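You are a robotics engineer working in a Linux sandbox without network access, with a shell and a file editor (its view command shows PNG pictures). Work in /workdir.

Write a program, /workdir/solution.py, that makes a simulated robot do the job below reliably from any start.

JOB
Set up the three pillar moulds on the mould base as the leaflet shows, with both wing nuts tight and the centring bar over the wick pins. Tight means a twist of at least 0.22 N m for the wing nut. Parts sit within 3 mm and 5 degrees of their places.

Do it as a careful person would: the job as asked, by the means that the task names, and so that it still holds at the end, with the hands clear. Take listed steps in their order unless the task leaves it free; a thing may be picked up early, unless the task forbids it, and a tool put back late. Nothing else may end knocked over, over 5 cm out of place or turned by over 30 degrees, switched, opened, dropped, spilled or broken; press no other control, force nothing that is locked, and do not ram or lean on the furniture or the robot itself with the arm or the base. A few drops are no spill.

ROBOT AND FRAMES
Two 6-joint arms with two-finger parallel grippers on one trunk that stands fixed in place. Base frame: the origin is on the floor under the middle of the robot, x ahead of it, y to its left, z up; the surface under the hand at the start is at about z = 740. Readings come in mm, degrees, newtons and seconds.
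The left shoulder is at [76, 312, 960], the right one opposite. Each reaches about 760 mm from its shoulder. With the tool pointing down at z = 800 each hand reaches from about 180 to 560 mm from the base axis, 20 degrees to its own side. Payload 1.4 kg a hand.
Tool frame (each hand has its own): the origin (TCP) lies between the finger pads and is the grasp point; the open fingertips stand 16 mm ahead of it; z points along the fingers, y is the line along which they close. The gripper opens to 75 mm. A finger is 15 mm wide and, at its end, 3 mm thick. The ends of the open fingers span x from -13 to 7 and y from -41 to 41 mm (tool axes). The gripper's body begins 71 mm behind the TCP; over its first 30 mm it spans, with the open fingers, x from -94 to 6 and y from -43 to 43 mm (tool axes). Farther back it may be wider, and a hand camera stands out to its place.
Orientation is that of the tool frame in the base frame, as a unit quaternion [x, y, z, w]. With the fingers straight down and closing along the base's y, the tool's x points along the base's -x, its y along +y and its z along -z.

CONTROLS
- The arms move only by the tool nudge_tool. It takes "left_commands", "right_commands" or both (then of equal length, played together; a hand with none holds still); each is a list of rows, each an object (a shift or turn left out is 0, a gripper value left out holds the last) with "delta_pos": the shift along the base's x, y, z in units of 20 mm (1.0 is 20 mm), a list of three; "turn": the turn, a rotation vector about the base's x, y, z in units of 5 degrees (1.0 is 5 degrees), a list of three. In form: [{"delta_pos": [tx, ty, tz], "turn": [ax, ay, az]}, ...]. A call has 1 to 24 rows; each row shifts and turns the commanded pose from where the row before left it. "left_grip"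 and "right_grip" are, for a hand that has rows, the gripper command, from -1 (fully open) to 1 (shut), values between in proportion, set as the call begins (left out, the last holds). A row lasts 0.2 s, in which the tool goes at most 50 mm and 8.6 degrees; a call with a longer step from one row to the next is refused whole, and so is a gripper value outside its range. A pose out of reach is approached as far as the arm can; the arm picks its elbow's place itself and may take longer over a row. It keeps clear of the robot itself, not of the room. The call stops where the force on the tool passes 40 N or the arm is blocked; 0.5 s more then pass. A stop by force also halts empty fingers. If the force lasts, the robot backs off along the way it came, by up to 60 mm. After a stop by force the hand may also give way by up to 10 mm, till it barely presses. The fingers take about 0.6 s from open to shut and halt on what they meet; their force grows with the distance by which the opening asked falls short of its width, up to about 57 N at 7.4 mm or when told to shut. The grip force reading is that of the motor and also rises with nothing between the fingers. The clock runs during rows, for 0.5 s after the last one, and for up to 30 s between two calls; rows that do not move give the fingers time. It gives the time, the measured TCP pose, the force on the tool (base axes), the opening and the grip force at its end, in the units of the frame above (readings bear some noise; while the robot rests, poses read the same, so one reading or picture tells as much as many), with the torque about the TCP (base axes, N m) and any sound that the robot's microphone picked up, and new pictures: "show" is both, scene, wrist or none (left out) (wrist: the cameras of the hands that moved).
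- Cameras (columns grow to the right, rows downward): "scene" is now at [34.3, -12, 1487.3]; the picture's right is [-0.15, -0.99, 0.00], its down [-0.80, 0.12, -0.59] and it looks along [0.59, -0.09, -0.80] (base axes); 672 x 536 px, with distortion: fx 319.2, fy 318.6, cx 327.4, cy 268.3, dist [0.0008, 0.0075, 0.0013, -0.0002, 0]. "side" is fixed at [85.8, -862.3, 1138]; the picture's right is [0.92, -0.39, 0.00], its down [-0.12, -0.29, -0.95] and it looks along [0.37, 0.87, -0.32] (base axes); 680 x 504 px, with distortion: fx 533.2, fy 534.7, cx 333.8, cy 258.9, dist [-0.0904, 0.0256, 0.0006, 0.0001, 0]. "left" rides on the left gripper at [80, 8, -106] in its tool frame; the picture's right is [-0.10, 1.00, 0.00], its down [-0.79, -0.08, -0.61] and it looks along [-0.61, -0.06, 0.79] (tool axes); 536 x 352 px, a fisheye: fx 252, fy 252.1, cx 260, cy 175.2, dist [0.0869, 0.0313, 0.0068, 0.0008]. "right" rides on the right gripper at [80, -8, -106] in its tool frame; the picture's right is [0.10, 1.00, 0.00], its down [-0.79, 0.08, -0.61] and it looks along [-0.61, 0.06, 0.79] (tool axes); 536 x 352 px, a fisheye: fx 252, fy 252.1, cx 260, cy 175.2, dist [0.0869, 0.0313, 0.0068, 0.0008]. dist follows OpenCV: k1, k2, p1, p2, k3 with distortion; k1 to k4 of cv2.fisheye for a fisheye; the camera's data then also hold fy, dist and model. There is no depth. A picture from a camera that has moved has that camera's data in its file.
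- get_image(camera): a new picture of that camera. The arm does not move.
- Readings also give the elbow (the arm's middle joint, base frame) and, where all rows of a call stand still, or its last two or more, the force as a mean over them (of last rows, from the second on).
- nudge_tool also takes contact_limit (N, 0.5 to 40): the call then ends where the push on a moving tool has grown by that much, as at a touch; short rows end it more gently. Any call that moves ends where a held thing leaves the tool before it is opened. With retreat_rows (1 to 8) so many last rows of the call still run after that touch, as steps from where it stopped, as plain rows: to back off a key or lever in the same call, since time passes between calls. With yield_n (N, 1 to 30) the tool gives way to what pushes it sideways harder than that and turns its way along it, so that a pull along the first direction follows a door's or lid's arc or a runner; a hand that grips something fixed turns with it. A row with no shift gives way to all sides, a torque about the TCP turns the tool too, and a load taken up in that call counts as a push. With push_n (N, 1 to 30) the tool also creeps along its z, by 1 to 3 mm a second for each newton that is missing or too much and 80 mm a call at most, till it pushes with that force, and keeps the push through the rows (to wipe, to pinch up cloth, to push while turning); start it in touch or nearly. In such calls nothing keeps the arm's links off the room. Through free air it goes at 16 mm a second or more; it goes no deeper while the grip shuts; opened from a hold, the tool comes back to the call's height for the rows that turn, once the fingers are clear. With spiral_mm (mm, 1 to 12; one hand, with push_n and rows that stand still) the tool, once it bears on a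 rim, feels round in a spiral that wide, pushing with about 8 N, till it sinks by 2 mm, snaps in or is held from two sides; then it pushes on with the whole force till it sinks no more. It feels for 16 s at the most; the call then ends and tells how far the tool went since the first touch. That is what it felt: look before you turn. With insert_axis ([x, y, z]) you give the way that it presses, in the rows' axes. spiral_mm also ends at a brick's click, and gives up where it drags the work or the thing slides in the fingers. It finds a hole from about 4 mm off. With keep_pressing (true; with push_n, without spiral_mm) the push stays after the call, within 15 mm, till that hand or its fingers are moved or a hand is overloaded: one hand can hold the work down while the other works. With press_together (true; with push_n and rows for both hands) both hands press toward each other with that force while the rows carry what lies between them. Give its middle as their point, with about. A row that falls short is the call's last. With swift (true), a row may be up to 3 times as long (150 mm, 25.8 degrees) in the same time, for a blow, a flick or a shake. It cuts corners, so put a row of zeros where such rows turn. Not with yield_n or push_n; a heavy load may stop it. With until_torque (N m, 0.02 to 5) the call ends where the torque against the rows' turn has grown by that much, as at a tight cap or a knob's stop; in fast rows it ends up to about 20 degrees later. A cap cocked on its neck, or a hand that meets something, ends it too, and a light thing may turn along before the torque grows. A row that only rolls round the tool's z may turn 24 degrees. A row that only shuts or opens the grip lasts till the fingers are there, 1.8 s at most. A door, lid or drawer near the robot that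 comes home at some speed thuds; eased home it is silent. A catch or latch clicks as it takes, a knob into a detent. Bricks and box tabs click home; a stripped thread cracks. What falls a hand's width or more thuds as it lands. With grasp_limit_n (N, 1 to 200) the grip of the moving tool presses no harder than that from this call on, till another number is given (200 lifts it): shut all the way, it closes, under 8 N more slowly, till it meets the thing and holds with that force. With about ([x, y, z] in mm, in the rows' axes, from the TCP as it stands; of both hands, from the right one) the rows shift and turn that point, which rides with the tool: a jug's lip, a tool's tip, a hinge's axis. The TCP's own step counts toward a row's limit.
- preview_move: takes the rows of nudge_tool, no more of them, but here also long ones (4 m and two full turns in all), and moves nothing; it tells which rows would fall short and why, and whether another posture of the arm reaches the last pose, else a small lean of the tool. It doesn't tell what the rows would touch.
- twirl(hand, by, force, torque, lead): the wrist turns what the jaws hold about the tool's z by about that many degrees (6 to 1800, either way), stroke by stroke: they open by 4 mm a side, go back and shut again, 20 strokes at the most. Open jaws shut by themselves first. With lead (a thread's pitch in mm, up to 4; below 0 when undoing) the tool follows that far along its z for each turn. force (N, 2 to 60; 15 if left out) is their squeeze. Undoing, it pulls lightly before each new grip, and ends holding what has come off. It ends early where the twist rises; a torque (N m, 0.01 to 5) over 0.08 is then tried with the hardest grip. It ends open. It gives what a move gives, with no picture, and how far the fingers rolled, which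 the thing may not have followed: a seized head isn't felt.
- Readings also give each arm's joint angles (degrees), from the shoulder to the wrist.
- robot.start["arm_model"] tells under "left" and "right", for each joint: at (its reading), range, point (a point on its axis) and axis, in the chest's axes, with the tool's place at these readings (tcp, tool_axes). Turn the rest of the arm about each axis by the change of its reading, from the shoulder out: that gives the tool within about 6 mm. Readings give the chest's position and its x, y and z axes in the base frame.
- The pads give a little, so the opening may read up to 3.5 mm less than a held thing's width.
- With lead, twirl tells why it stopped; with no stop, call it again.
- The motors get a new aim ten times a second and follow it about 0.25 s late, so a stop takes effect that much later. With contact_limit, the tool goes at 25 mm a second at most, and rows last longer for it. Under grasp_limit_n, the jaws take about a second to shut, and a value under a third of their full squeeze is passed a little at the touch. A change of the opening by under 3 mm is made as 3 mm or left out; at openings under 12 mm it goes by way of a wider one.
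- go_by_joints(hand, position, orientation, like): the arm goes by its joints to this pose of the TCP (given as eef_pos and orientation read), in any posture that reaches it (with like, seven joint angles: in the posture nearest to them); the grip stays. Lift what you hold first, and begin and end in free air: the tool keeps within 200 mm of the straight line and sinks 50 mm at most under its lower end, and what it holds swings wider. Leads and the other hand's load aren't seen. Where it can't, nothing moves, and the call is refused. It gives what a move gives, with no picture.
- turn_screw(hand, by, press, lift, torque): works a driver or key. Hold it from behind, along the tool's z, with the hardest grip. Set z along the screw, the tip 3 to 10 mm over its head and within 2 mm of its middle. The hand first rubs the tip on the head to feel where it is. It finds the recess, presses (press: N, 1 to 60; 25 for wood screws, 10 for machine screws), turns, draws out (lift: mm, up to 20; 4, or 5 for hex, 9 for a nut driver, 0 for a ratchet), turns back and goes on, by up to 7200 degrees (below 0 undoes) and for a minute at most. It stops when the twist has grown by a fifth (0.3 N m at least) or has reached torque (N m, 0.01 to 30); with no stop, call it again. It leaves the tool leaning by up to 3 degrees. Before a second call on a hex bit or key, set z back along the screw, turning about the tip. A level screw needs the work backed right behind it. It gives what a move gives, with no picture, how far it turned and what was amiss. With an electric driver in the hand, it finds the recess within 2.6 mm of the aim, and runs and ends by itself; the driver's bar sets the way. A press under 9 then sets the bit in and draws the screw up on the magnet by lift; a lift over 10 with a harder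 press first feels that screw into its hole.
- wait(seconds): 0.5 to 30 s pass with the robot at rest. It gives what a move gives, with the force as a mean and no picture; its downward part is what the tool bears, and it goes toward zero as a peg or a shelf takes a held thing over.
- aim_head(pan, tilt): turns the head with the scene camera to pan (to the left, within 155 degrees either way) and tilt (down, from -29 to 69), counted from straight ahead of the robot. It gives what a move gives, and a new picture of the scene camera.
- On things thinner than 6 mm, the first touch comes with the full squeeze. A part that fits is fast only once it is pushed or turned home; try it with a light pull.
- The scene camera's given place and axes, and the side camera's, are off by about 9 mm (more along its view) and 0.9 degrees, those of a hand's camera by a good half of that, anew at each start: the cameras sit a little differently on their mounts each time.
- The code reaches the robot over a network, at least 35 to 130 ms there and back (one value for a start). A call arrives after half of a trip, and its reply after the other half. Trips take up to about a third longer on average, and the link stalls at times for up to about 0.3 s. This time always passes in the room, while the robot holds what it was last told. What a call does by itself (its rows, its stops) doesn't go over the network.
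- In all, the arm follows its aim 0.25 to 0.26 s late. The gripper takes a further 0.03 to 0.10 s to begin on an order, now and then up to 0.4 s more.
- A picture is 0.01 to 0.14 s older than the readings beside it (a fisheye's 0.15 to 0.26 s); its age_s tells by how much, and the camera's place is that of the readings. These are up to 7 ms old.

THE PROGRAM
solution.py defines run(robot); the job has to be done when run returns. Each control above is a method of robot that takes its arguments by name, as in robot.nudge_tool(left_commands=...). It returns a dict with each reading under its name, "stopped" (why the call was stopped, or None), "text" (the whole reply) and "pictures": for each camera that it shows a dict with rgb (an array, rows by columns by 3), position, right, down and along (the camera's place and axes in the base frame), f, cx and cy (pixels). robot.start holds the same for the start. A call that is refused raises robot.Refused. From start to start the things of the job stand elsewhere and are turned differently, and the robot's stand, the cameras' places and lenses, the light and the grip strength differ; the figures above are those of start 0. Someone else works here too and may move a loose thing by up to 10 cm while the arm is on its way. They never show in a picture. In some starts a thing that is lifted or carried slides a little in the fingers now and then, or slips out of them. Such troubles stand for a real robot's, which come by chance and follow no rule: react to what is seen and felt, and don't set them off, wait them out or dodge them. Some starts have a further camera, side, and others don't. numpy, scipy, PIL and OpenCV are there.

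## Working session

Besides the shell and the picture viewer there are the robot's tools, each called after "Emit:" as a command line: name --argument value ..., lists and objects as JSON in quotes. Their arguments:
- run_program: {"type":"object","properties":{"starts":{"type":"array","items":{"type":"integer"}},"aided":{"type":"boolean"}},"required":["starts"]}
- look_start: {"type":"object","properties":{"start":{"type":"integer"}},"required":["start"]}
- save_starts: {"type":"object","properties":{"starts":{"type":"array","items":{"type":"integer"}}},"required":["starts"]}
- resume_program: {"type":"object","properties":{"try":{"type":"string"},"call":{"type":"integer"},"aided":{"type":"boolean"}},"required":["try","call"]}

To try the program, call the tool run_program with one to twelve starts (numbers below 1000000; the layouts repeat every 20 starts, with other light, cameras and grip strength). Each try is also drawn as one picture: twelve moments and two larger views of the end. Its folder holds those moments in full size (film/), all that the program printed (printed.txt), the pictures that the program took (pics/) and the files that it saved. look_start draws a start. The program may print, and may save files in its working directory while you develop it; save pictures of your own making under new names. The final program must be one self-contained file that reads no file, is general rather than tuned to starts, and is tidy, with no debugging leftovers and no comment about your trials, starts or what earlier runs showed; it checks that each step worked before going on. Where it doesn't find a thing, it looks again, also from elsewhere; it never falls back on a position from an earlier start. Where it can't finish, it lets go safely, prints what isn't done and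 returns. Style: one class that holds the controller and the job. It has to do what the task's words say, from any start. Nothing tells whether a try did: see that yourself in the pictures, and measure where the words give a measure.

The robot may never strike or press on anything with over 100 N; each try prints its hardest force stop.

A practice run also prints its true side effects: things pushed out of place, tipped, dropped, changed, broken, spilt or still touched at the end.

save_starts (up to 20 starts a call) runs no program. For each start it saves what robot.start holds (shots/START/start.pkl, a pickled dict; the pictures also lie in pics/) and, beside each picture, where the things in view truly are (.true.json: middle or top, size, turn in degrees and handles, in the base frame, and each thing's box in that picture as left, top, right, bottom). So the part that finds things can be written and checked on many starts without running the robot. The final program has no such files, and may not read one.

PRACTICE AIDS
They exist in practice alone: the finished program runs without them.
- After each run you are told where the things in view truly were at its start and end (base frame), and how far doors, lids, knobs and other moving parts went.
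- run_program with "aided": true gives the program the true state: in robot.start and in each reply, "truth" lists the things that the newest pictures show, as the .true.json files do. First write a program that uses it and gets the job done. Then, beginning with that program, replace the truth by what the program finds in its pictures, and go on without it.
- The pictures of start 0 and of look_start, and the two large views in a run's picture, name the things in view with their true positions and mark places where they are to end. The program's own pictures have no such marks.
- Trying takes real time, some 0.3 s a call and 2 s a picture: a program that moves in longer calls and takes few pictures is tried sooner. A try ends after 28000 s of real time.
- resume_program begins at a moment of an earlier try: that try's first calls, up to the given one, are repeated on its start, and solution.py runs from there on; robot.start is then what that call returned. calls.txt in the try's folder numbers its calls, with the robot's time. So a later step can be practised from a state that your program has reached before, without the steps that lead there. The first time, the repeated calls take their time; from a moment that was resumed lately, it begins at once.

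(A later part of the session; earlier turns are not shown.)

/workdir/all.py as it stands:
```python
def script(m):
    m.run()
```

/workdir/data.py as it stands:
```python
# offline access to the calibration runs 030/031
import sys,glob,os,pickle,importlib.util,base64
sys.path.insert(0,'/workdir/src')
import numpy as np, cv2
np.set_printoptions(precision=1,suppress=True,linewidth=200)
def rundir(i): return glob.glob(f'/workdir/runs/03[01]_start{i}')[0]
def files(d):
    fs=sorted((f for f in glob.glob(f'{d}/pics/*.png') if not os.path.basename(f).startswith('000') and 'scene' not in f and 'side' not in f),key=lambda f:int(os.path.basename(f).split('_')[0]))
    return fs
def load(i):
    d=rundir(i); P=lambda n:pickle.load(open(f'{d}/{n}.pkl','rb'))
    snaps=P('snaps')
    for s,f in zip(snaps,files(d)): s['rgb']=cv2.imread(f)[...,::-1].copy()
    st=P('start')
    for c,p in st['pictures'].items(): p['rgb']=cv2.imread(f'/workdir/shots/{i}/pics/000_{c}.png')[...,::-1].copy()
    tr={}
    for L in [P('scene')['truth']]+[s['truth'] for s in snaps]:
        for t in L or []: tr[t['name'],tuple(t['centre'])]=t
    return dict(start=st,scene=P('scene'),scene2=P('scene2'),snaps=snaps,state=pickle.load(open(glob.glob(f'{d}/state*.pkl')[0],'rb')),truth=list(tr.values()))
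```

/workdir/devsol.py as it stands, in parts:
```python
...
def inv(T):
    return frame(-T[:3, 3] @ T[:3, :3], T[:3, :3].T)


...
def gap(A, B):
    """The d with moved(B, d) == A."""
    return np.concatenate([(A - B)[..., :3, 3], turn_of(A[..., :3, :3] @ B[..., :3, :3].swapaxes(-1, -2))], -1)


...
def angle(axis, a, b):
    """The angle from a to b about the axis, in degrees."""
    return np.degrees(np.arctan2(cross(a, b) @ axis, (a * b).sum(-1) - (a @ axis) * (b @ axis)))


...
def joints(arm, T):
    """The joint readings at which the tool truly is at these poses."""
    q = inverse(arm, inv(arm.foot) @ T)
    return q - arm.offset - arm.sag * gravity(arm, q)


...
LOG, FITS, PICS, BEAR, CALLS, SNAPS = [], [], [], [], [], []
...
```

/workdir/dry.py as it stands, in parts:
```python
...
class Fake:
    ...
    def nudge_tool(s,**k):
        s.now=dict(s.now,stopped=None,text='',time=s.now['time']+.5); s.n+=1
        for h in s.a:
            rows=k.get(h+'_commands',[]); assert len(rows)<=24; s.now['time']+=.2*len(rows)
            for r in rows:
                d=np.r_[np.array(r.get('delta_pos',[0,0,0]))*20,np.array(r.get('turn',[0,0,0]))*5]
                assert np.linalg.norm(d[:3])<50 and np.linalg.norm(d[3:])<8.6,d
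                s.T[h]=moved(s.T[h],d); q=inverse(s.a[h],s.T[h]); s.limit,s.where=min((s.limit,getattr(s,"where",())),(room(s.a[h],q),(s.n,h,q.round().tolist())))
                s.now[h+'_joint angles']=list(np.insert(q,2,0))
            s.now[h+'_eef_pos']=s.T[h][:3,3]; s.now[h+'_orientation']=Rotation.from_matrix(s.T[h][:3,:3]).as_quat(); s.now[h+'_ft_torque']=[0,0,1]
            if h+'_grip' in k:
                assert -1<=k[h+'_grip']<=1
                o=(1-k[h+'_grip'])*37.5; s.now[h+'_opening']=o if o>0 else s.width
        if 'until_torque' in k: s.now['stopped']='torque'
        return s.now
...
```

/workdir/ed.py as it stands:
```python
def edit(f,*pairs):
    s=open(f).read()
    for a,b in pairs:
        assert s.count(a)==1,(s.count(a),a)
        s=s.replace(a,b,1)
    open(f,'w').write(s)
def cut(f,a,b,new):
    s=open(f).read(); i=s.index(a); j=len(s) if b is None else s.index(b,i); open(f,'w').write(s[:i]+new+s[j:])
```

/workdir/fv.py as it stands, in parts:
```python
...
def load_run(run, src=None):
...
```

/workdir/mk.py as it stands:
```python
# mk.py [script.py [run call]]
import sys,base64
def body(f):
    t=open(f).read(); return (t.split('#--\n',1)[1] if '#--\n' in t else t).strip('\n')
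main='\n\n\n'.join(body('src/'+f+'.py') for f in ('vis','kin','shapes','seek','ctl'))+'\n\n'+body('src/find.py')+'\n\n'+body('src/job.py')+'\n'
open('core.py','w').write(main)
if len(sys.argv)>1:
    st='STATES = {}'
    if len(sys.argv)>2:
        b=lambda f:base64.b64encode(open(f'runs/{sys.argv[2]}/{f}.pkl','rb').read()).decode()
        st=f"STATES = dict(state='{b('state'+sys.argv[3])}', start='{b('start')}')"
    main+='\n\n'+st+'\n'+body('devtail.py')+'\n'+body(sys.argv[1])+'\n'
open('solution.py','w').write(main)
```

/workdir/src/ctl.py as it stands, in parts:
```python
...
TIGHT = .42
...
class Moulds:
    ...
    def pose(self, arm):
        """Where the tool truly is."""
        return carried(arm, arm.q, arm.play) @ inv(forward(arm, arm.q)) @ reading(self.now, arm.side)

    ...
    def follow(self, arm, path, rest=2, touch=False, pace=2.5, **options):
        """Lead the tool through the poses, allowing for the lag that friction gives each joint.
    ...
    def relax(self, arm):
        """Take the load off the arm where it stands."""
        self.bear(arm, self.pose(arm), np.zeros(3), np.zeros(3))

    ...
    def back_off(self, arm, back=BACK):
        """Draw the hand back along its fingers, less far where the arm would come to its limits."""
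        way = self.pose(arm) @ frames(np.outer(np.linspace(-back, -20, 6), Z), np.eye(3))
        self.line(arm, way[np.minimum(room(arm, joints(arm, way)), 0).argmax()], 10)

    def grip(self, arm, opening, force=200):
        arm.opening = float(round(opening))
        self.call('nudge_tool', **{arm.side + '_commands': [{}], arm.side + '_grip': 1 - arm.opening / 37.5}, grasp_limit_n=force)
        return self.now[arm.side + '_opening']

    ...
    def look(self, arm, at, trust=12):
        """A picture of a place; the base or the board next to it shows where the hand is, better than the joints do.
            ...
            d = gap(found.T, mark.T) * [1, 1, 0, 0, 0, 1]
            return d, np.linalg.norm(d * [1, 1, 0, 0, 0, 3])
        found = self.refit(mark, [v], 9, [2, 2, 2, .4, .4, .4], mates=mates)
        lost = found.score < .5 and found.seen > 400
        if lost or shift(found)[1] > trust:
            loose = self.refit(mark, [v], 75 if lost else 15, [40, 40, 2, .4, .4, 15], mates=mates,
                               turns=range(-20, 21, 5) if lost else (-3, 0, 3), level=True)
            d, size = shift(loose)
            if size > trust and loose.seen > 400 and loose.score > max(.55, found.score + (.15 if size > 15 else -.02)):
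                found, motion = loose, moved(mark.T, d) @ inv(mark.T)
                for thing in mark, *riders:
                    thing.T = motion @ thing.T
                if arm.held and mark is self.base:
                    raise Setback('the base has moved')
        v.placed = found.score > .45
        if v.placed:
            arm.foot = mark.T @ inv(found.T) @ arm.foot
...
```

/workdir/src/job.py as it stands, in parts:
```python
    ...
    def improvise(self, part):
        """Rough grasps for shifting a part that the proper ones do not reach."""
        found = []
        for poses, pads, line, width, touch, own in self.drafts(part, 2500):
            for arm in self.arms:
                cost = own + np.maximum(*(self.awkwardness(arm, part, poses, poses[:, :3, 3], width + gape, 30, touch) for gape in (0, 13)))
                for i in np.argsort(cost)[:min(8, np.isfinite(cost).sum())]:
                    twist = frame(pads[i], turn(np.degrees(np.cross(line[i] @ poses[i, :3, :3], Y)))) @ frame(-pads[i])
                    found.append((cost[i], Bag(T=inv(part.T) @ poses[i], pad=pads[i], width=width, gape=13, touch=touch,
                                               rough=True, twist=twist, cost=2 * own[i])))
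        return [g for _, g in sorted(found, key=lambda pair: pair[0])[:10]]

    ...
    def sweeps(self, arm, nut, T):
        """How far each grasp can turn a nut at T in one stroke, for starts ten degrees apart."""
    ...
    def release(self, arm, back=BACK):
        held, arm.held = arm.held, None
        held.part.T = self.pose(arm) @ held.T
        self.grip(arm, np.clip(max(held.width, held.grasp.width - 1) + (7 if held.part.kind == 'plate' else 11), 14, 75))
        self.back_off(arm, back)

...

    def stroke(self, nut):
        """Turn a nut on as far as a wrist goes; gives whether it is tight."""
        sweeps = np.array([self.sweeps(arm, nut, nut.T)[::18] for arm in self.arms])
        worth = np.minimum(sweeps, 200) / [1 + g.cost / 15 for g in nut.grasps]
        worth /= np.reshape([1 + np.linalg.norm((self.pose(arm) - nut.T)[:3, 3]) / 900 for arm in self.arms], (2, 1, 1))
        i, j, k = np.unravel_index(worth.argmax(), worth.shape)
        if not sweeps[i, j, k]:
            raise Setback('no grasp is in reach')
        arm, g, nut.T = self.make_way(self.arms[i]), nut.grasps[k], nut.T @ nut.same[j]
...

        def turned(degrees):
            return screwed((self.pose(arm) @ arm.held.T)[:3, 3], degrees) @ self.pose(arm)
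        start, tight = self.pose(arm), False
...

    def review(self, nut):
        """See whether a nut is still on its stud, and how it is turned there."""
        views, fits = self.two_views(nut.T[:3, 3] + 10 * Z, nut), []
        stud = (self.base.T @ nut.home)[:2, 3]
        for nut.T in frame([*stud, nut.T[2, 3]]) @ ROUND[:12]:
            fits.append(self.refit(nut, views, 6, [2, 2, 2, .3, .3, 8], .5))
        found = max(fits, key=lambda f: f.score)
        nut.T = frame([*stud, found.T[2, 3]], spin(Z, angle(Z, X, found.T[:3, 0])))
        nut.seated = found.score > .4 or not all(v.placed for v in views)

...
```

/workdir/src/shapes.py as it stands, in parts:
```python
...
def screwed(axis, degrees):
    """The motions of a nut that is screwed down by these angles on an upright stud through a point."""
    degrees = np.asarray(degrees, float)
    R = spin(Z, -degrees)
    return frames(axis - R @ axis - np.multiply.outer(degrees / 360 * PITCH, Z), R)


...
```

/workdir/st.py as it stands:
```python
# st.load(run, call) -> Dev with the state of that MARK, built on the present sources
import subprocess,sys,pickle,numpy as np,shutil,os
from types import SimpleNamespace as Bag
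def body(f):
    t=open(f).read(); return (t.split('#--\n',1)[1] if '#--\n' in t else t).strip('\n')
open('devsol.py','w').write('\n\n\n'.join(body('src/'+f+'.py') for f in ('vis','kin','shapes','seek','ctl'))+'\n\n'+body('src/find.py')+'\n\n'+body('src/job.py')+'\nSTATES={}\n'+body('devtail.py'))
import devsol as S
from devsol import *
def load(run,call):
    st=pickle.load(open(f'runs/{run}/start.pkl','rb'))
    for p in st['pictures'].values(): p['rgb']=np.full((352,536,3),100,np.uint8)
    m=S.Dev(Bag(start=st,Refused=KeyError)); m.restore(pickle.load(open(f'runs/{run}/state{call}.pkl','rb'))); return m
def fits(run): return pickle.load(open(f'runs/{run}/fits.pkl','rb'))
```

```bash
cd /workdir; cat > e2.py <<'E'
from ed import *
cut('src/job.py',"""
        def turned(degrees):""","    def review(self","""        start, before = self.pose(arm), nut.T
        try:
            return self.wind(arm, min(sweeps[i, j, k], 220))
        finally:
            arm.held = None
            nut.T = screwed(before[:3, 3], (10 - angle(Z, start[:3, 1], self.pose(arm)[:3, 1])) % 360 - 10) @ before
            self.grip(arm, g.width + 10)
            self.back_off(arm, 25)

""")
edit('src/job.py',("""    def stroke(self, nut):""","""    def wind(self, arm, sweep):
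        \"\"\"Turn the held nut by so many degrees, or till it is tight; gives whether it is.\"\"\"
        def turned(degrees):
            return screwed((self.pose(arm) @ arm.held.T)[:3, 3], degrees) @ self.pose(arm)
        twists = [0]
        if 'torque' in (self.follow(arm, turned(np.arange(5, sweep + 1, 5)), until_torque=.25) or ''):
            while len(twists) < 6 and max(twists) - .08 < twists[-1] <= TIGHT:
                self.follow(arm, turned([2, 4]), touch=True)
                twists.append(self.now[arm.side + '_ft_torque'][2])
            self.relax(arm)
        return twists[-1] > TIGHT

    def stroke(self, nut):"""),
("""            for arm in self.arms:
                if arm.held:
                    self.release(arm, 25)
            nut.T = self.base.T @ nut.home if nut.T is None else nut.T
""",""))
E
python e2.py; cat > lt.py <<'E'
import sys,re,pickle,time
import fv,st
from st import *
for run,call,ns in ('045_start17',967,(1064,1075,1081,1084)),('045_start2',825,(924,927,843,846)):
    S_,m0,F,view=fv.load_run(run); SN={s['n']:s for s in pickle.load(open(f'runs/{run}/snaps.pkl','rb'))}
    for n in ns:
        n=min(k for k in SN if k>=n); s=SN[n]; m=load(run,call); arm=m.left if s['side']=='left' else m.right
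        v=view(n,s['side'],s['T']); m.snap=lambda a:v; m.pose=lambda a:s['T']@inv(a.mount); T=m.base.T; t=time.time(); LOG.clear()
        Moulds.look(m,arm,m.nuts[1].T[:3,3],5); print(run,n,v.placed,gap(m.base.T,T),[(x['centre'],x['yaw']) for x in s['truth'] if x['name']=='mould base'],T[:2,3],round(time.time()-t,1),[l.split('score')[1][:15] for l in LOG])
E
python lt.py
```

```text
045_start17 1064 True [0. 0. 0. 0. 0. 0.] [([481.0, -36.0, 798.0], 20.0)] [472.6 -36.6] 0.2 [' 0.79 seen 1211', ' 0.78 seen 1216']
045_start17 1075 True [-11.5  19.1   0.    0.    0.   13.6] [([471.0, -13.0, 798.0], 34.0)] [472.6 -36.6] 0.9 [' 0.18 seen 1741', ' 0.14 seen 1791', ' 0.68 seen 1881', ' 0.14 seen 1779']
045_start17 1081 True [-14.4  29.3   0.    0.    0.   17.8] [([466.0, -6.0, 798.0], 38.0)] [472.6 -36.6] 0.8 [' 0.12 seen 1448', ' 0.13 seen 1478', ' 0.76 seen 964 ', ' 0.13 seen 1471']
045_start17 1084 True [-12.7  28.5   0.    0.    0.   17.9] [([466.0, -6.0, 798.0], 38.0)] [472.6 -36.6] 1.0 [' 0.14 seen 1758', ' 0.12 seen 1814', ' 0.72 seen 1707', ' 0.12 seen 1802']
045_start2 924 True [0. 0. 0. 0. 0. 0.] [([414.0, -64.0, 798.0], 180.0)] [398.3 -61.1] 0.3 [' 0.55 seen 1020', ' 0.34 seen 906 ', ' 0.56 seen 1023', ' 0.40 seen 921 ']
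045_start2 927 True [0. 0. 0. 0. 0. 0.] [([414.0, -64.0, 798.0], 180.0)] [398.3 -61.1] 0.3 [' 0.50 seen 1057', ' 0.40 seen 982 ', ' 0.64 seen 1075', ' 0.42 seen 952 ']
045_start2 843 True [0. 0. 0. 0. 0. 0.] [([405.0, -63.0, 798.0], 176.0)] [398.3 -61.1] 0.1 [' 0.74 seen 570 ', ' 0.73 seen 584 ']
045_start2 846 True [0. 0. 0. 0. 0. 0.] [([405.0, -63.0, 798.0], 176.0)] [398.3 -61.1] 0.2 [' 0.56 seen 1909', ' 0.56 seen 1909']
```

```bash
cd /workdir; sed -i 's/found.score + (.15 if size > 15/found.score + (.1 if size > 15/' src/ctl.py; sed -i "s/s.now\['stopped'\]='torque'/s.now['stopped']='the torque'/" dry.py; nproc; python mk.py all.py; time (seq 0 19 | OMP_NUM_THREADS=1 OPENBLAS_NUM_THREADS=1 xargs -P 4 -n 5 python dry.py 2>&1 | cut -c1-260)
```

```text
2
The moulds are set up.
5 61 504 799 0  sel:l2.4 sem:l2.1 ses:l2.9 pil:l7.4 pim:l6.1 pis:l7.8 tul:l2.8 tum:l2.6 tus:l22.5* tus:l9.2 plc:r4.3 nuw:r7.9* nuw:r3.6 nuw:r1.6 bac:r4.3
The moulds are set up.
0 66 548 868 0  sel:l3.0 sem:l3.0 ses:l7.8 pil:l7.2 pim:l8.3 pis:l9.7 tul:l2.5 tum:l9.0 tus:l11.3* tus:r2.2 plc:r4.7 nuw:r11.6* nuw:r3.5 nuw:r15.1* nuw:r10.9* nuw:r1.4 bac:r3.6
The moulds are set up.
10 72 584 962 0  sel:r3.2 sem:l4.0 ses:l4.3 pil:r11.0 pim:l10.3 pis:l8.5 tul:l13.3R tul:r5.3 tum:l12.3 tus:r2.8 plc:r6.7 nuw:r13.6* nuw:r9.7* nuw:r2.1 nuw:r29.7R nuw:r9.8* nuw:r2.6 bac:r5.8
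The moulds are set up.
15 94 572 942 0  sel:l5.2 sem:r2.6 ses:r4.8R ses:r2.5 pil:l11.4 pim:l9.2 pis:l7.5 tul:r2.4 tum:l3.1 tus:l23.2* tus:l9.4 plc:r5.7 nuw:r12.4* nuw:r1.7 nuw:r21.1* nuw:r16.5* nuw:r3.7 bac:r4.8
The moulds are set up.
6 63 552 880 0  sel:l3.2 sem:l3.9 ses:l5.0 pil:l8.9 pim:l12.8 pis:l12.5 tul:l3.2 tum:l8.6 tus:r4.7 plc:r4.4 nuw:r12.0* nuw:r8.1* nuw:r3.0 nuw:r12.4* nuw:r7.2* nuw:r5.0 bac:r6.7
The moulds are set up.
1 59 526 837 0  sel:l3.0 sem:l2.5 ses:l4.1 pil:l6.1 pim:l7.3 pis:l10.5 tul:l2.2 tum:l3.1 tus:r2.8 plc:r4.2 nuw:r13.1* nuw:r7.8* nuw:r1.9 nuw:r7.4* nuw:r1.4 bac:r5.2
The moulds are set up.
11 101 610 1003 0  sel:l2.8 sem:r2.6 ses:l8.6R ses:r2.9 pil:l7.0 pim:l8.2 pis:l11.1 tul:l2.1 tum:l11.1* tum:r2.8 tus:l12.3* tus:r2.4 plc:r4.5 nuw:r14.2* nuw:r10.3* nuw:r3.1 nuw:r15.1* nuw:r10.0* nuw:r1.4 bac:r4.1
The moulds are set up.
2 53 509 802 0  sel:l2.6 sem:l2.6 ses:l6.3 pil:l7.9 pim:l10.8 pis:l8.4 tul:l2.2 tum:l2.5 tus:l3.2 plc:r4.8 nuw:r7.1* nuw:r3.9 nuw:r7.5* nuw:r1.8 bac:r4.1
The moulds are set up.
16 97 585 938 0  sel:l2.6 sem:l2.8 ses:l3.5 pil:l5.8 pim:l5.9 pis:l7.3 tul:l10.0* tul:l2.3 tum:l2.7 tus:l10.4* tus:r2.2 plc:r4.9 nuw:r15.9* nuw:r11.9* nuw:r1.5 nuw:r5.0R nuw:r9.4* nuw:r2.4 bac:r5.4
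The moulds are set up.
7 77 554 914 0  sel:l3.4 sem:l2.8 ses:l5.0 pil:l7.3 pim:l7.6 pis:l8.1 tul:l4.8 tum:l8.4 tus:l11.6* tus:r2.4 plc:r5.1 nuw:r12.2* nuw:r2.8 nuw:r13.2* nuw:r1.5 bac:r4.2R bac:r4.8
The moulds are set up.
12 56 552 910 0  sel:l5.4 sem:r3.1 ses:l3.7 pil:l12.0 pim:l11.4 pis:l9.9 tul:r5.7 tum:l13.5* tum:r2.3 tus:r2.5 plc:r6.1 nuw:r13.1* nuw:r7.1* nuw:r1.8 nuw:r10.1* nuw:r4.5 bac:r5.1
The moulds are set up.
3 60 557 930 0  sel:r5.1 sem:r2.9 ses:r3.3 pil:l11.1 pim:l14.9 pis:r12.2 tul:l6.8 tum:l15.1* tum:r2.7 tus:r2.8 plc:r4.4 nuw:r9.9* nuw:r4.1 nuw:r13.9* nuw:r9.9* nuw:r1.7 bac:r15.0
The moulds are set up.
17 68 532 859 -14 (488, 'left', [16.0, 76.0, 14.0, 71.0, 36.0, -67.0]) sel:l3.5 sem:l9.5 ses:l3.2 pil:l8.7 pim:l8.1 pis:l7.5 tul:l9.5 tum:l3.1 tus:l2.5 plc:r15.2 nuw:r9.7* nuw:r1.8 nuw:r11.5* nuw:r9.8* nuw:l6.5 bac:r5.3
The moulds are set up.
8 60 535 866 0  sel:l3.8 sem:r2.8 ses:l4.8 pil:l8.9 pim:l9.9 pis:r8.4 tul:r4.2 tum:r3.2 tus:l6.3 plc:r4.6 nuw:r14.1* nuw:r10.7* nuw:r1.8 nuw:r11.0* nuw:r1.7 bac:r5.2
The moulds are set up.
13 77 567 885 0  sel:l3.8 sem:l3.7 ses:l3.3 pil:l5.9 pim:l5.9 pis:l7.4 tul:l2.5 tum:l2.8 tus:l12.6* tus:l2.8 plc:r4.8 nuw:r18.2* nuw:r9.1* nuw:r1.6 nuw:r12.3* nuw:r7.3* nuw:r2.6 bac:r4.1
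The moulds are set up.
4 67 552 904 0  sel:l3.4 sem:r2.9 ses:l3.5 pil:l9.5 pim:l8.2 pis:l8.2 tul:r3.4 tum:l3.5 tus:l11.3* tus:r2.2 plc:r4.7 nuw:r12.0* nuw:r7.6* nuw:r1.3 nuw:r7.9* nuw:r4.5 bac:r7.4
The moulds are set up.
18 59 525 833 0  sel:l2.6 sem:l3.5 ses:l3.8 pil:l6.0 pim:l7.0 pis:l8.4 tul:l2.3 tum:l9.4 tus:l3.4 plc:r5.0 nuw:r14.2* nuw:r9.6* nuw:r3.7 nuw:r12.0* nuw:r1.6 bac:r4.3
The moulds are set up.
9 72 605 1010 0  sel:r4.8 sem:r2.1 ses:r2.7 pil:r9.2 pim:r10.4 pis:r13.9 tul:r2.4 tum:l4.6* tum:r2.7 tus:l6.9R tus:r2.2 plc:r5.0 nuw:r20.3* nuw:r9.8* nuw:r3.2 nuw:r15.2* nuw:r10.1* nuw:r1.6 bac:r3.5
The moulds are set up.
14 36 527 847 0  sel:l4.3 sem:l3.0 ses:l2.9 pil:l12.2 pim:l8.1 pis:l6.5 tul:r3.7 tum:l10.6* tum:l2.8 tus:l2.1 plc:r6.0 nuw:r10.8* nuw:r1.4 nuw:r7.2* nuw:r2.6 bac:r4.3
The moulds are set up.
19 45 590 959 0  sel:l3.0 sem:l2.6 ses:l2.8 pil:l6.8 pim:l6.2 pis:l6.0 tul:l2.8 tum:l10.2* tum:l2.2 tus:l12.1* tus:l2.1 plc:r17.0 nuw:r11.3* nuw:r7.1* nuw:r2.0 nuw:r11.8* nuw:r7.1* nuw:l4.1 bac:r5.6
real	6m8.374s
user	11m44.941s
sys	0m2.159s
```

```bash
cd /workdir; grep -n -B12 -A8 "^488 " tmp/fake/log17.txt | grep -v "fit#" | cut -c1-150
```

```text
(no output)
```

```bash
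cd /workdir; grep -v "fit#\| wait " tmp/fake/log17.txt | awk '/ nudge /{n++} n>470 && n<494' | cut -c1-150
```

```text
668 747.700000000003 nudge r n24 {'until_torque': 0.25} [375.4 -71.8 874.6] F[-0.4 -0.5  0.4] o39 the torque | 
670 749.000000000003 nudge r n4  [375.7 -71.3 875.6] F[-0.4 -0.5  0.4] o39  | 
671 750.100000000003 nudge r n3  [376.2 -72.  875.6] F[-0.4 -0.5  0.4] o39  | 
672 750.800000000003 nudge r n1 {'right_grip': -0.30666666666666664, 'grasp_limit_n': 200} [376.2 -72.  875.6] F[-0.4 -0.5  0.4] o49.0  | 
673 752.300000000003 nudge r n5  [376.4 -72.3 903.3] F[-0.4 -0.5  0.4] o49.0  | 
>> STROKE True ([375.0, -73.0, 866.0], -154, 0) []
674 756.200000000003 nudge r n17  [ 115.6 -398.3  989.3] F[-0.4 -0.5  0.4] o49.0  | 
675 760.100000000003 nudge l n17  [552.4  23.  884.8] F[0.  0.2 0.1] o50.0  | 
678 762.200000000003 nudge l n8  [557.5  20.2 885.5] F[0.  0.2 0.1] o50.0  | 
679 763.500000000003 nudge l n4  [565.7  10.4 879. ] F[0.  0.2 0.1] o50.0  | 
680 764.600000000003 nudge l n3  [568.6   5.8 873.3] F[0.  0.2 0.1] o50.0  | 
681 765.700000000003 nudge l n3  [568.7   5.2 878.2] F[0.  0.2 0.1] o50.0  | 
682 766.800000000003 nudge l n3  [569.1   6.6 873.3] F[0.  0.2 0.1] o50.0  | 
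683 767.5000000000031 nudge l n1 {'left_grip': 1.0, 'grasp_limit_n': 200} [569.1   6.6 873.3] F[0.  0.2 0.1] o39  | 
684 772.800000000003 nudge l n24 {'until_torque': 0.25} [575.4   9.8 871.1] F[0.  0.2 0.1] o39 the torque | 
686 777.100000000003 nudge l n19  [575.6  10.6 869.3] F[0.  0.2 0.1] o39  | 
688 778.200000000003 nudge l n3  [575.7  10.6 869.3] F[0.  0.2 0.1] o39  | 
690 778.900000000003 nudge l n1 {'left_grip': -0.30666666666666664, 'grasp_limit_n': 200} [575.7  10.6 869.3] F[0.  0.2 0.1] o49.0  | 
691 781.0000000000031 nudge l n8  [576.3  32.2 886.9] F[0.  0.2 0.1] o49.0  | 
>> STROKE True ([574.0, -0.0, 866.0], 176, 0) []
693 783.5000000000031 nudge l n10  [508.8 134.9 980.7] F[0.  0.2 0.1] o49.0  | 
694 786.800000000003 nudge l n14  [173.  301.6 989.2] F[0.  0.2 0.1] o49.0  | 
695 789.900000000003 nudge r n13  [ 410.1 -475.3  821.6] F[-0.4 -0.5  0.4] o49.0  | 
698 793.400000000003 nudge r n15  [ 417.5 -435.7  813.5] F[-0.4 -0.5  0.4] o49.0  | 
>> INSPECT centring bar ([409.0, -474.0, 746.0], -131, 0) []
>> PLAN centring bar right cost 5.3 final True grasp 2 [ 408.5 -473.6  740. ] [474.5 -36.6 848. ] tilts 15 15 0
701 794.1000000000031 nudge r n1 {'right_grip': 0.1466666666666666, 'grasp_limit_n': 200} [ 417.5 -435.7  813.5] F[-0.4 -0.5  0.4] o32.0  | 
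```

```bash
cd /workdir; sed -i 's|    open(f.log{i}.txt.,.w.).write(.\\n..join(LOG))|&; pickle.dump(CALLS,open(f"calls{i}.pkl","wb")); CALLS.clear()|' dry.py; python dry.py 17 | cut -c1-80; python - <<'E'
import pickle,numpy as np
np.set_printoptions(precision=0,suppress=True)
for n,name,k,r in pickle.load(open('/workdir/tmp/fake/calls17.pkl','rb')):
    if 674<n<692 and 'left_commands' in k: print(n,len(k['left_commands']),np.sum([x.get('turn',[0,0,0]) for x in k['left_commands']],0)*5,np.array(r['left_joint angles']))
E
```

```text
The moulds are set up.
17 31 532 859 -14 (488, 'left', [16.0, 76.0, 14.0, 71.0, 36.0, -67.0]) sel:l3.5 
675 17 [-24. -58. -48.] [ 24.  35.   0. 103. -19.  67. -15.]
678 8 [4. 7. 0.] [ 24.  38.   0.  92.  -3.  68. -15.]
679 4 [-0. -0.  0.] [ 25.  40.   0.  89.  -3.  69. -14.]
680 3 [ 0.  0. -0.] [ 25.  42.   0.  87.  -3.  69. -14.]
681 3 [-0. -1. -0.] [ 25.  41.   0.  88.  -3.  69. -15.]
682 3 [0. 1. 1.] [ 25.  42.   0.  87.  -3.  69. -14.]
683 1 [0 0 0] [ 25.  42.   0.  87.  -3.  69. -14.]
684 24 [ -0.   0. -39.] [ 19.  64.   0.  41.  48.  39. -56.]
686 19 [-0.  0. -4.] [ 19.  76.   0.  19.  64.  37. -63.]
688 3 [0. 0. 0.] [ 19.  76.   0.  19.  64.  37. -63.]
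690 1 [0 0 0] [ 19.  76.   0.  19.  64.  37. -63.]
691 8 [-0. -0. -0.] [ 16.  76.   0.  14.  71.  36. -67.]
```

```bash
cd /workdir; python - <<'E'
from ed import *
edit('src/job.py',("while len(twists) < 6 and max(twists) - .08 < twists[-1] <= TIGHT:","while len(twists) < 6 and max(twists) - .08 < twists[-1] <= TIGHT and joints(arm, turned(4))[2] > 42:"))
E
grep -n "^>>\|centring bar pic" runs/045_start18/log.txt | sed -n '/INSPECT centring/,$p' | grep -v "  bar" | awk '/centring bar pic/{n++; if(n>3) next} /^[0-9]*:>>/{n=0} {print}' | cut -c1-170 | head -40
```

```text
2411:>> INSPECT centring bar ([384.0, -449.0, 751.0], 54, 5) ([420.0, -482.0, 746.0], -153.0, 0)
2412:>> PLAN centring bar right cost 5.2 final True grasp 2 [ 384.2 -448.9  745.5] [416.6 -60.5 849.1] tilts 20 15 0
2418:   fit#1388 centring bar pic[1341] score 0.08 seen 541 d [ -5.  -10.2  -0.3  -0.    0.   -0.6]
2419:   fit#1389 centring bar pic[1341] score 0.07 seen 502 d [-0.1 -1.3 -0.1 -0.   0.   0.3]
2420:>> SETBACK centring bar it is not where it was call 1341
2429:   fit#1394 centring bar pic[1344, 1347] score 0.09 seen 1374 d [ 9.9 -5.4  4.6  1.7 -1.1  0.5]
2430:   fit#1395 centring bar pic[1344, 1347] score 0.06 seen 1388 d [-0.4 -1.7 -1.4  1.6  0.4  1.1]
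2431:   fit#1396 centring bar pic[1344, 1347] score 0.09 seen 1358 d [ 8.8 -3.7  3.6  2.4  1.6  0.7]
2469:>> INSPECT centring bar ([416.0, -474.0, 754.0], 38, 8) ([420.0, -482.0, 746.0], -153.0, 0)
2470:>> PLAN centring bar right cost 5.8 final True grasp 2 [ 416.4 -473.2  748.5] [416.6 -60.5 849.1] tilts 22 15 0
2477:   fit#1436 centring bar pic[1352] score 0.17 seen 516 d [-2.1 -0.2 -0.  -0.   0.1 -0.3]
2478:   fit#1437 centring bar pic[1352] score 0.20 seen 516 d [-1.2 -0.9 -0.2  0.  -0.   0.1]
2479:>> SETBACK centring bar it is not where it was call 1352
2488:   fit#1442 centring bar pic[1355, 1358] score 0.17 seen 1386 d [-1.5 -1.1 -0.2  1.2  1.3 -0.7]
2489:   fit#1443 centring bar pic[1355, 1358] score 0.18 seen 1391 d [-1.6 -2.   0.7  0.7  0.9 -0.7]
2490:   fit#1444 centring bar pic[1355, 1358] score 0.18 seen 1439 d [-1.4 -2.  -1.2 -1.4  1.3 -0.4]
2528:>> INSPECT centring bar ([422.0, -485.0, 746.0], 26, 0) ([420.0, -482.0, 746.0], -153.0, 0)
2529:>> PLAN centring bar right cost 7.3 final True grasp 2 [ 421.8 -485.5  739.9] [416.6 -60.5 849.1] tilts 15 15 0
2535:   fit#1484 centring bar pic[1362] score 0.81 seen 474 d [ 0.6  0.1 -0.5  0.1 -0.4 -0.2]
2536:   fit#1485 centring bar pic[1362] score 0.81 seen 474 d [ 0.6  0.1 -0.6  0.2 -0.4 -0.2]
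2537:   fit#1486 centring bar pic[1362] score 0.41 seen 350 d [ 0.4  0.2 -0.9 -0.4  0.5  0.1]
2583:>> HOLD [-1.1 -0.1  0.6 -0.1 -0.2  0.1] ([406.0, -117.0, 894.0], -11, 0) ([402.0, -114.0, 894.0], 169.0, 0)
2586:   fit#1524 centring bar pic[1374] score 0.75 seen 453 d [-1.  -0.1  0.4 -0.  -0.2  0.1]
2587:   fit#1525 centring bar pic[1374] score 0.74 seen 449 d [-1.1 -0.1  0.4  0.  -0.1  0.1]
2588:   fit#1526 centring bar pic[1374] score 0.49 seen 477 d [ 2.3 -0.1 -0.9 -0.  -0.9  0.1]
2589:>> HOLD [-1.  -0.1  0.4 -0.  -0.2  0.1] ([428.0, -5.0, 902.0], -12, 0) ([424.0, -2.0, 903.0], 168.0, 1)
2595:>> TIPS [-1.2 -0.3  0.4] [ 0.6 -0.5 -1.8] [-1.3 -0.1  0.1] true mid [([59.2, 0.3], 1), ([0.0, -0.0], 0), ([-62.4, 0.0], 3)]
2610:>> SLIP False [ 2.   2.9 23.3  1.4  4.4  0.1] [1.1, 1.0, -0.1]
2611:>>   is (array([ -2.5,  -2.6, 139. ]), 1.0, 5)
2618:   fit#1534 centring bar pic[1386] score 0.74 seen 450 d [-1.1  0.   0.6 -0.1 -0.2 -0.1]
2619:   fit#1535 centring bar pic[1386] score 0.74 seen 450 d [-1.2  0.   0.6 -0.1 -0.2 -0. ]
2620:   fit#1536 centring bar pic[1386] score 0.48 seen 477 d [ 2.4  0.  -0.9 -0.  -1.  -0. ]
2621:>> HOLD [-1.2  0.   0.6 -0.1 -0.2 -0. ] ([407.0, -112.0, 901.0], -11, 0) ([402.0, -109.0, 901.0], 168.0, 1)
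2624:   fit#1537 centring bar pic[1389] score 0.75 seen 448 d [-1.1 -0.1  0.5 -0.  -0.2  0. ]
2625:   fit#1538 centring bar pic[1389] score 0.73 seen 448 d [-1.1 -0.1  0.5  0.  -0.1  0. ]
2626:   fit#1539 centring bar pic[1389] score 0.48 seen 475 d [ 2.5 -0.1 -1.   0.  -0.9  0.1]
2627:>> HOLD [-1.1 -0.1  0.5 -0.  -0.2  0. ] ([425.0, -9.0, 899.0], -11, 0) ([420.0, -7.0, 899.0], 168.0, 0)
2633:>> TIPS [-1.4 -0.4  0.5] [-0.2 -1.9 -1.6] [-0.2 -1.9  0.5] true mid [([59.2, 0.3], 1), ([-0.8, -1.2], 1), ([-61.2, -0.7], 2)]
2660:>> hover [-0.2  0.   4.1 -0.1 -0.1 -0.2] [-2.2, 0.1, 0.1]
2667:>> lower [-0.2 -0.4 -1.1  0.  -0.1  0.2] [0.7, 0.4, 4.6]
```

```bash
cd /workdir; python mk.py all.py; df -h /workdir | tail -1; du -sh runs
```

```text
/dev/vda        252G  4.0G   78G   5% /
2.4G	runs
```

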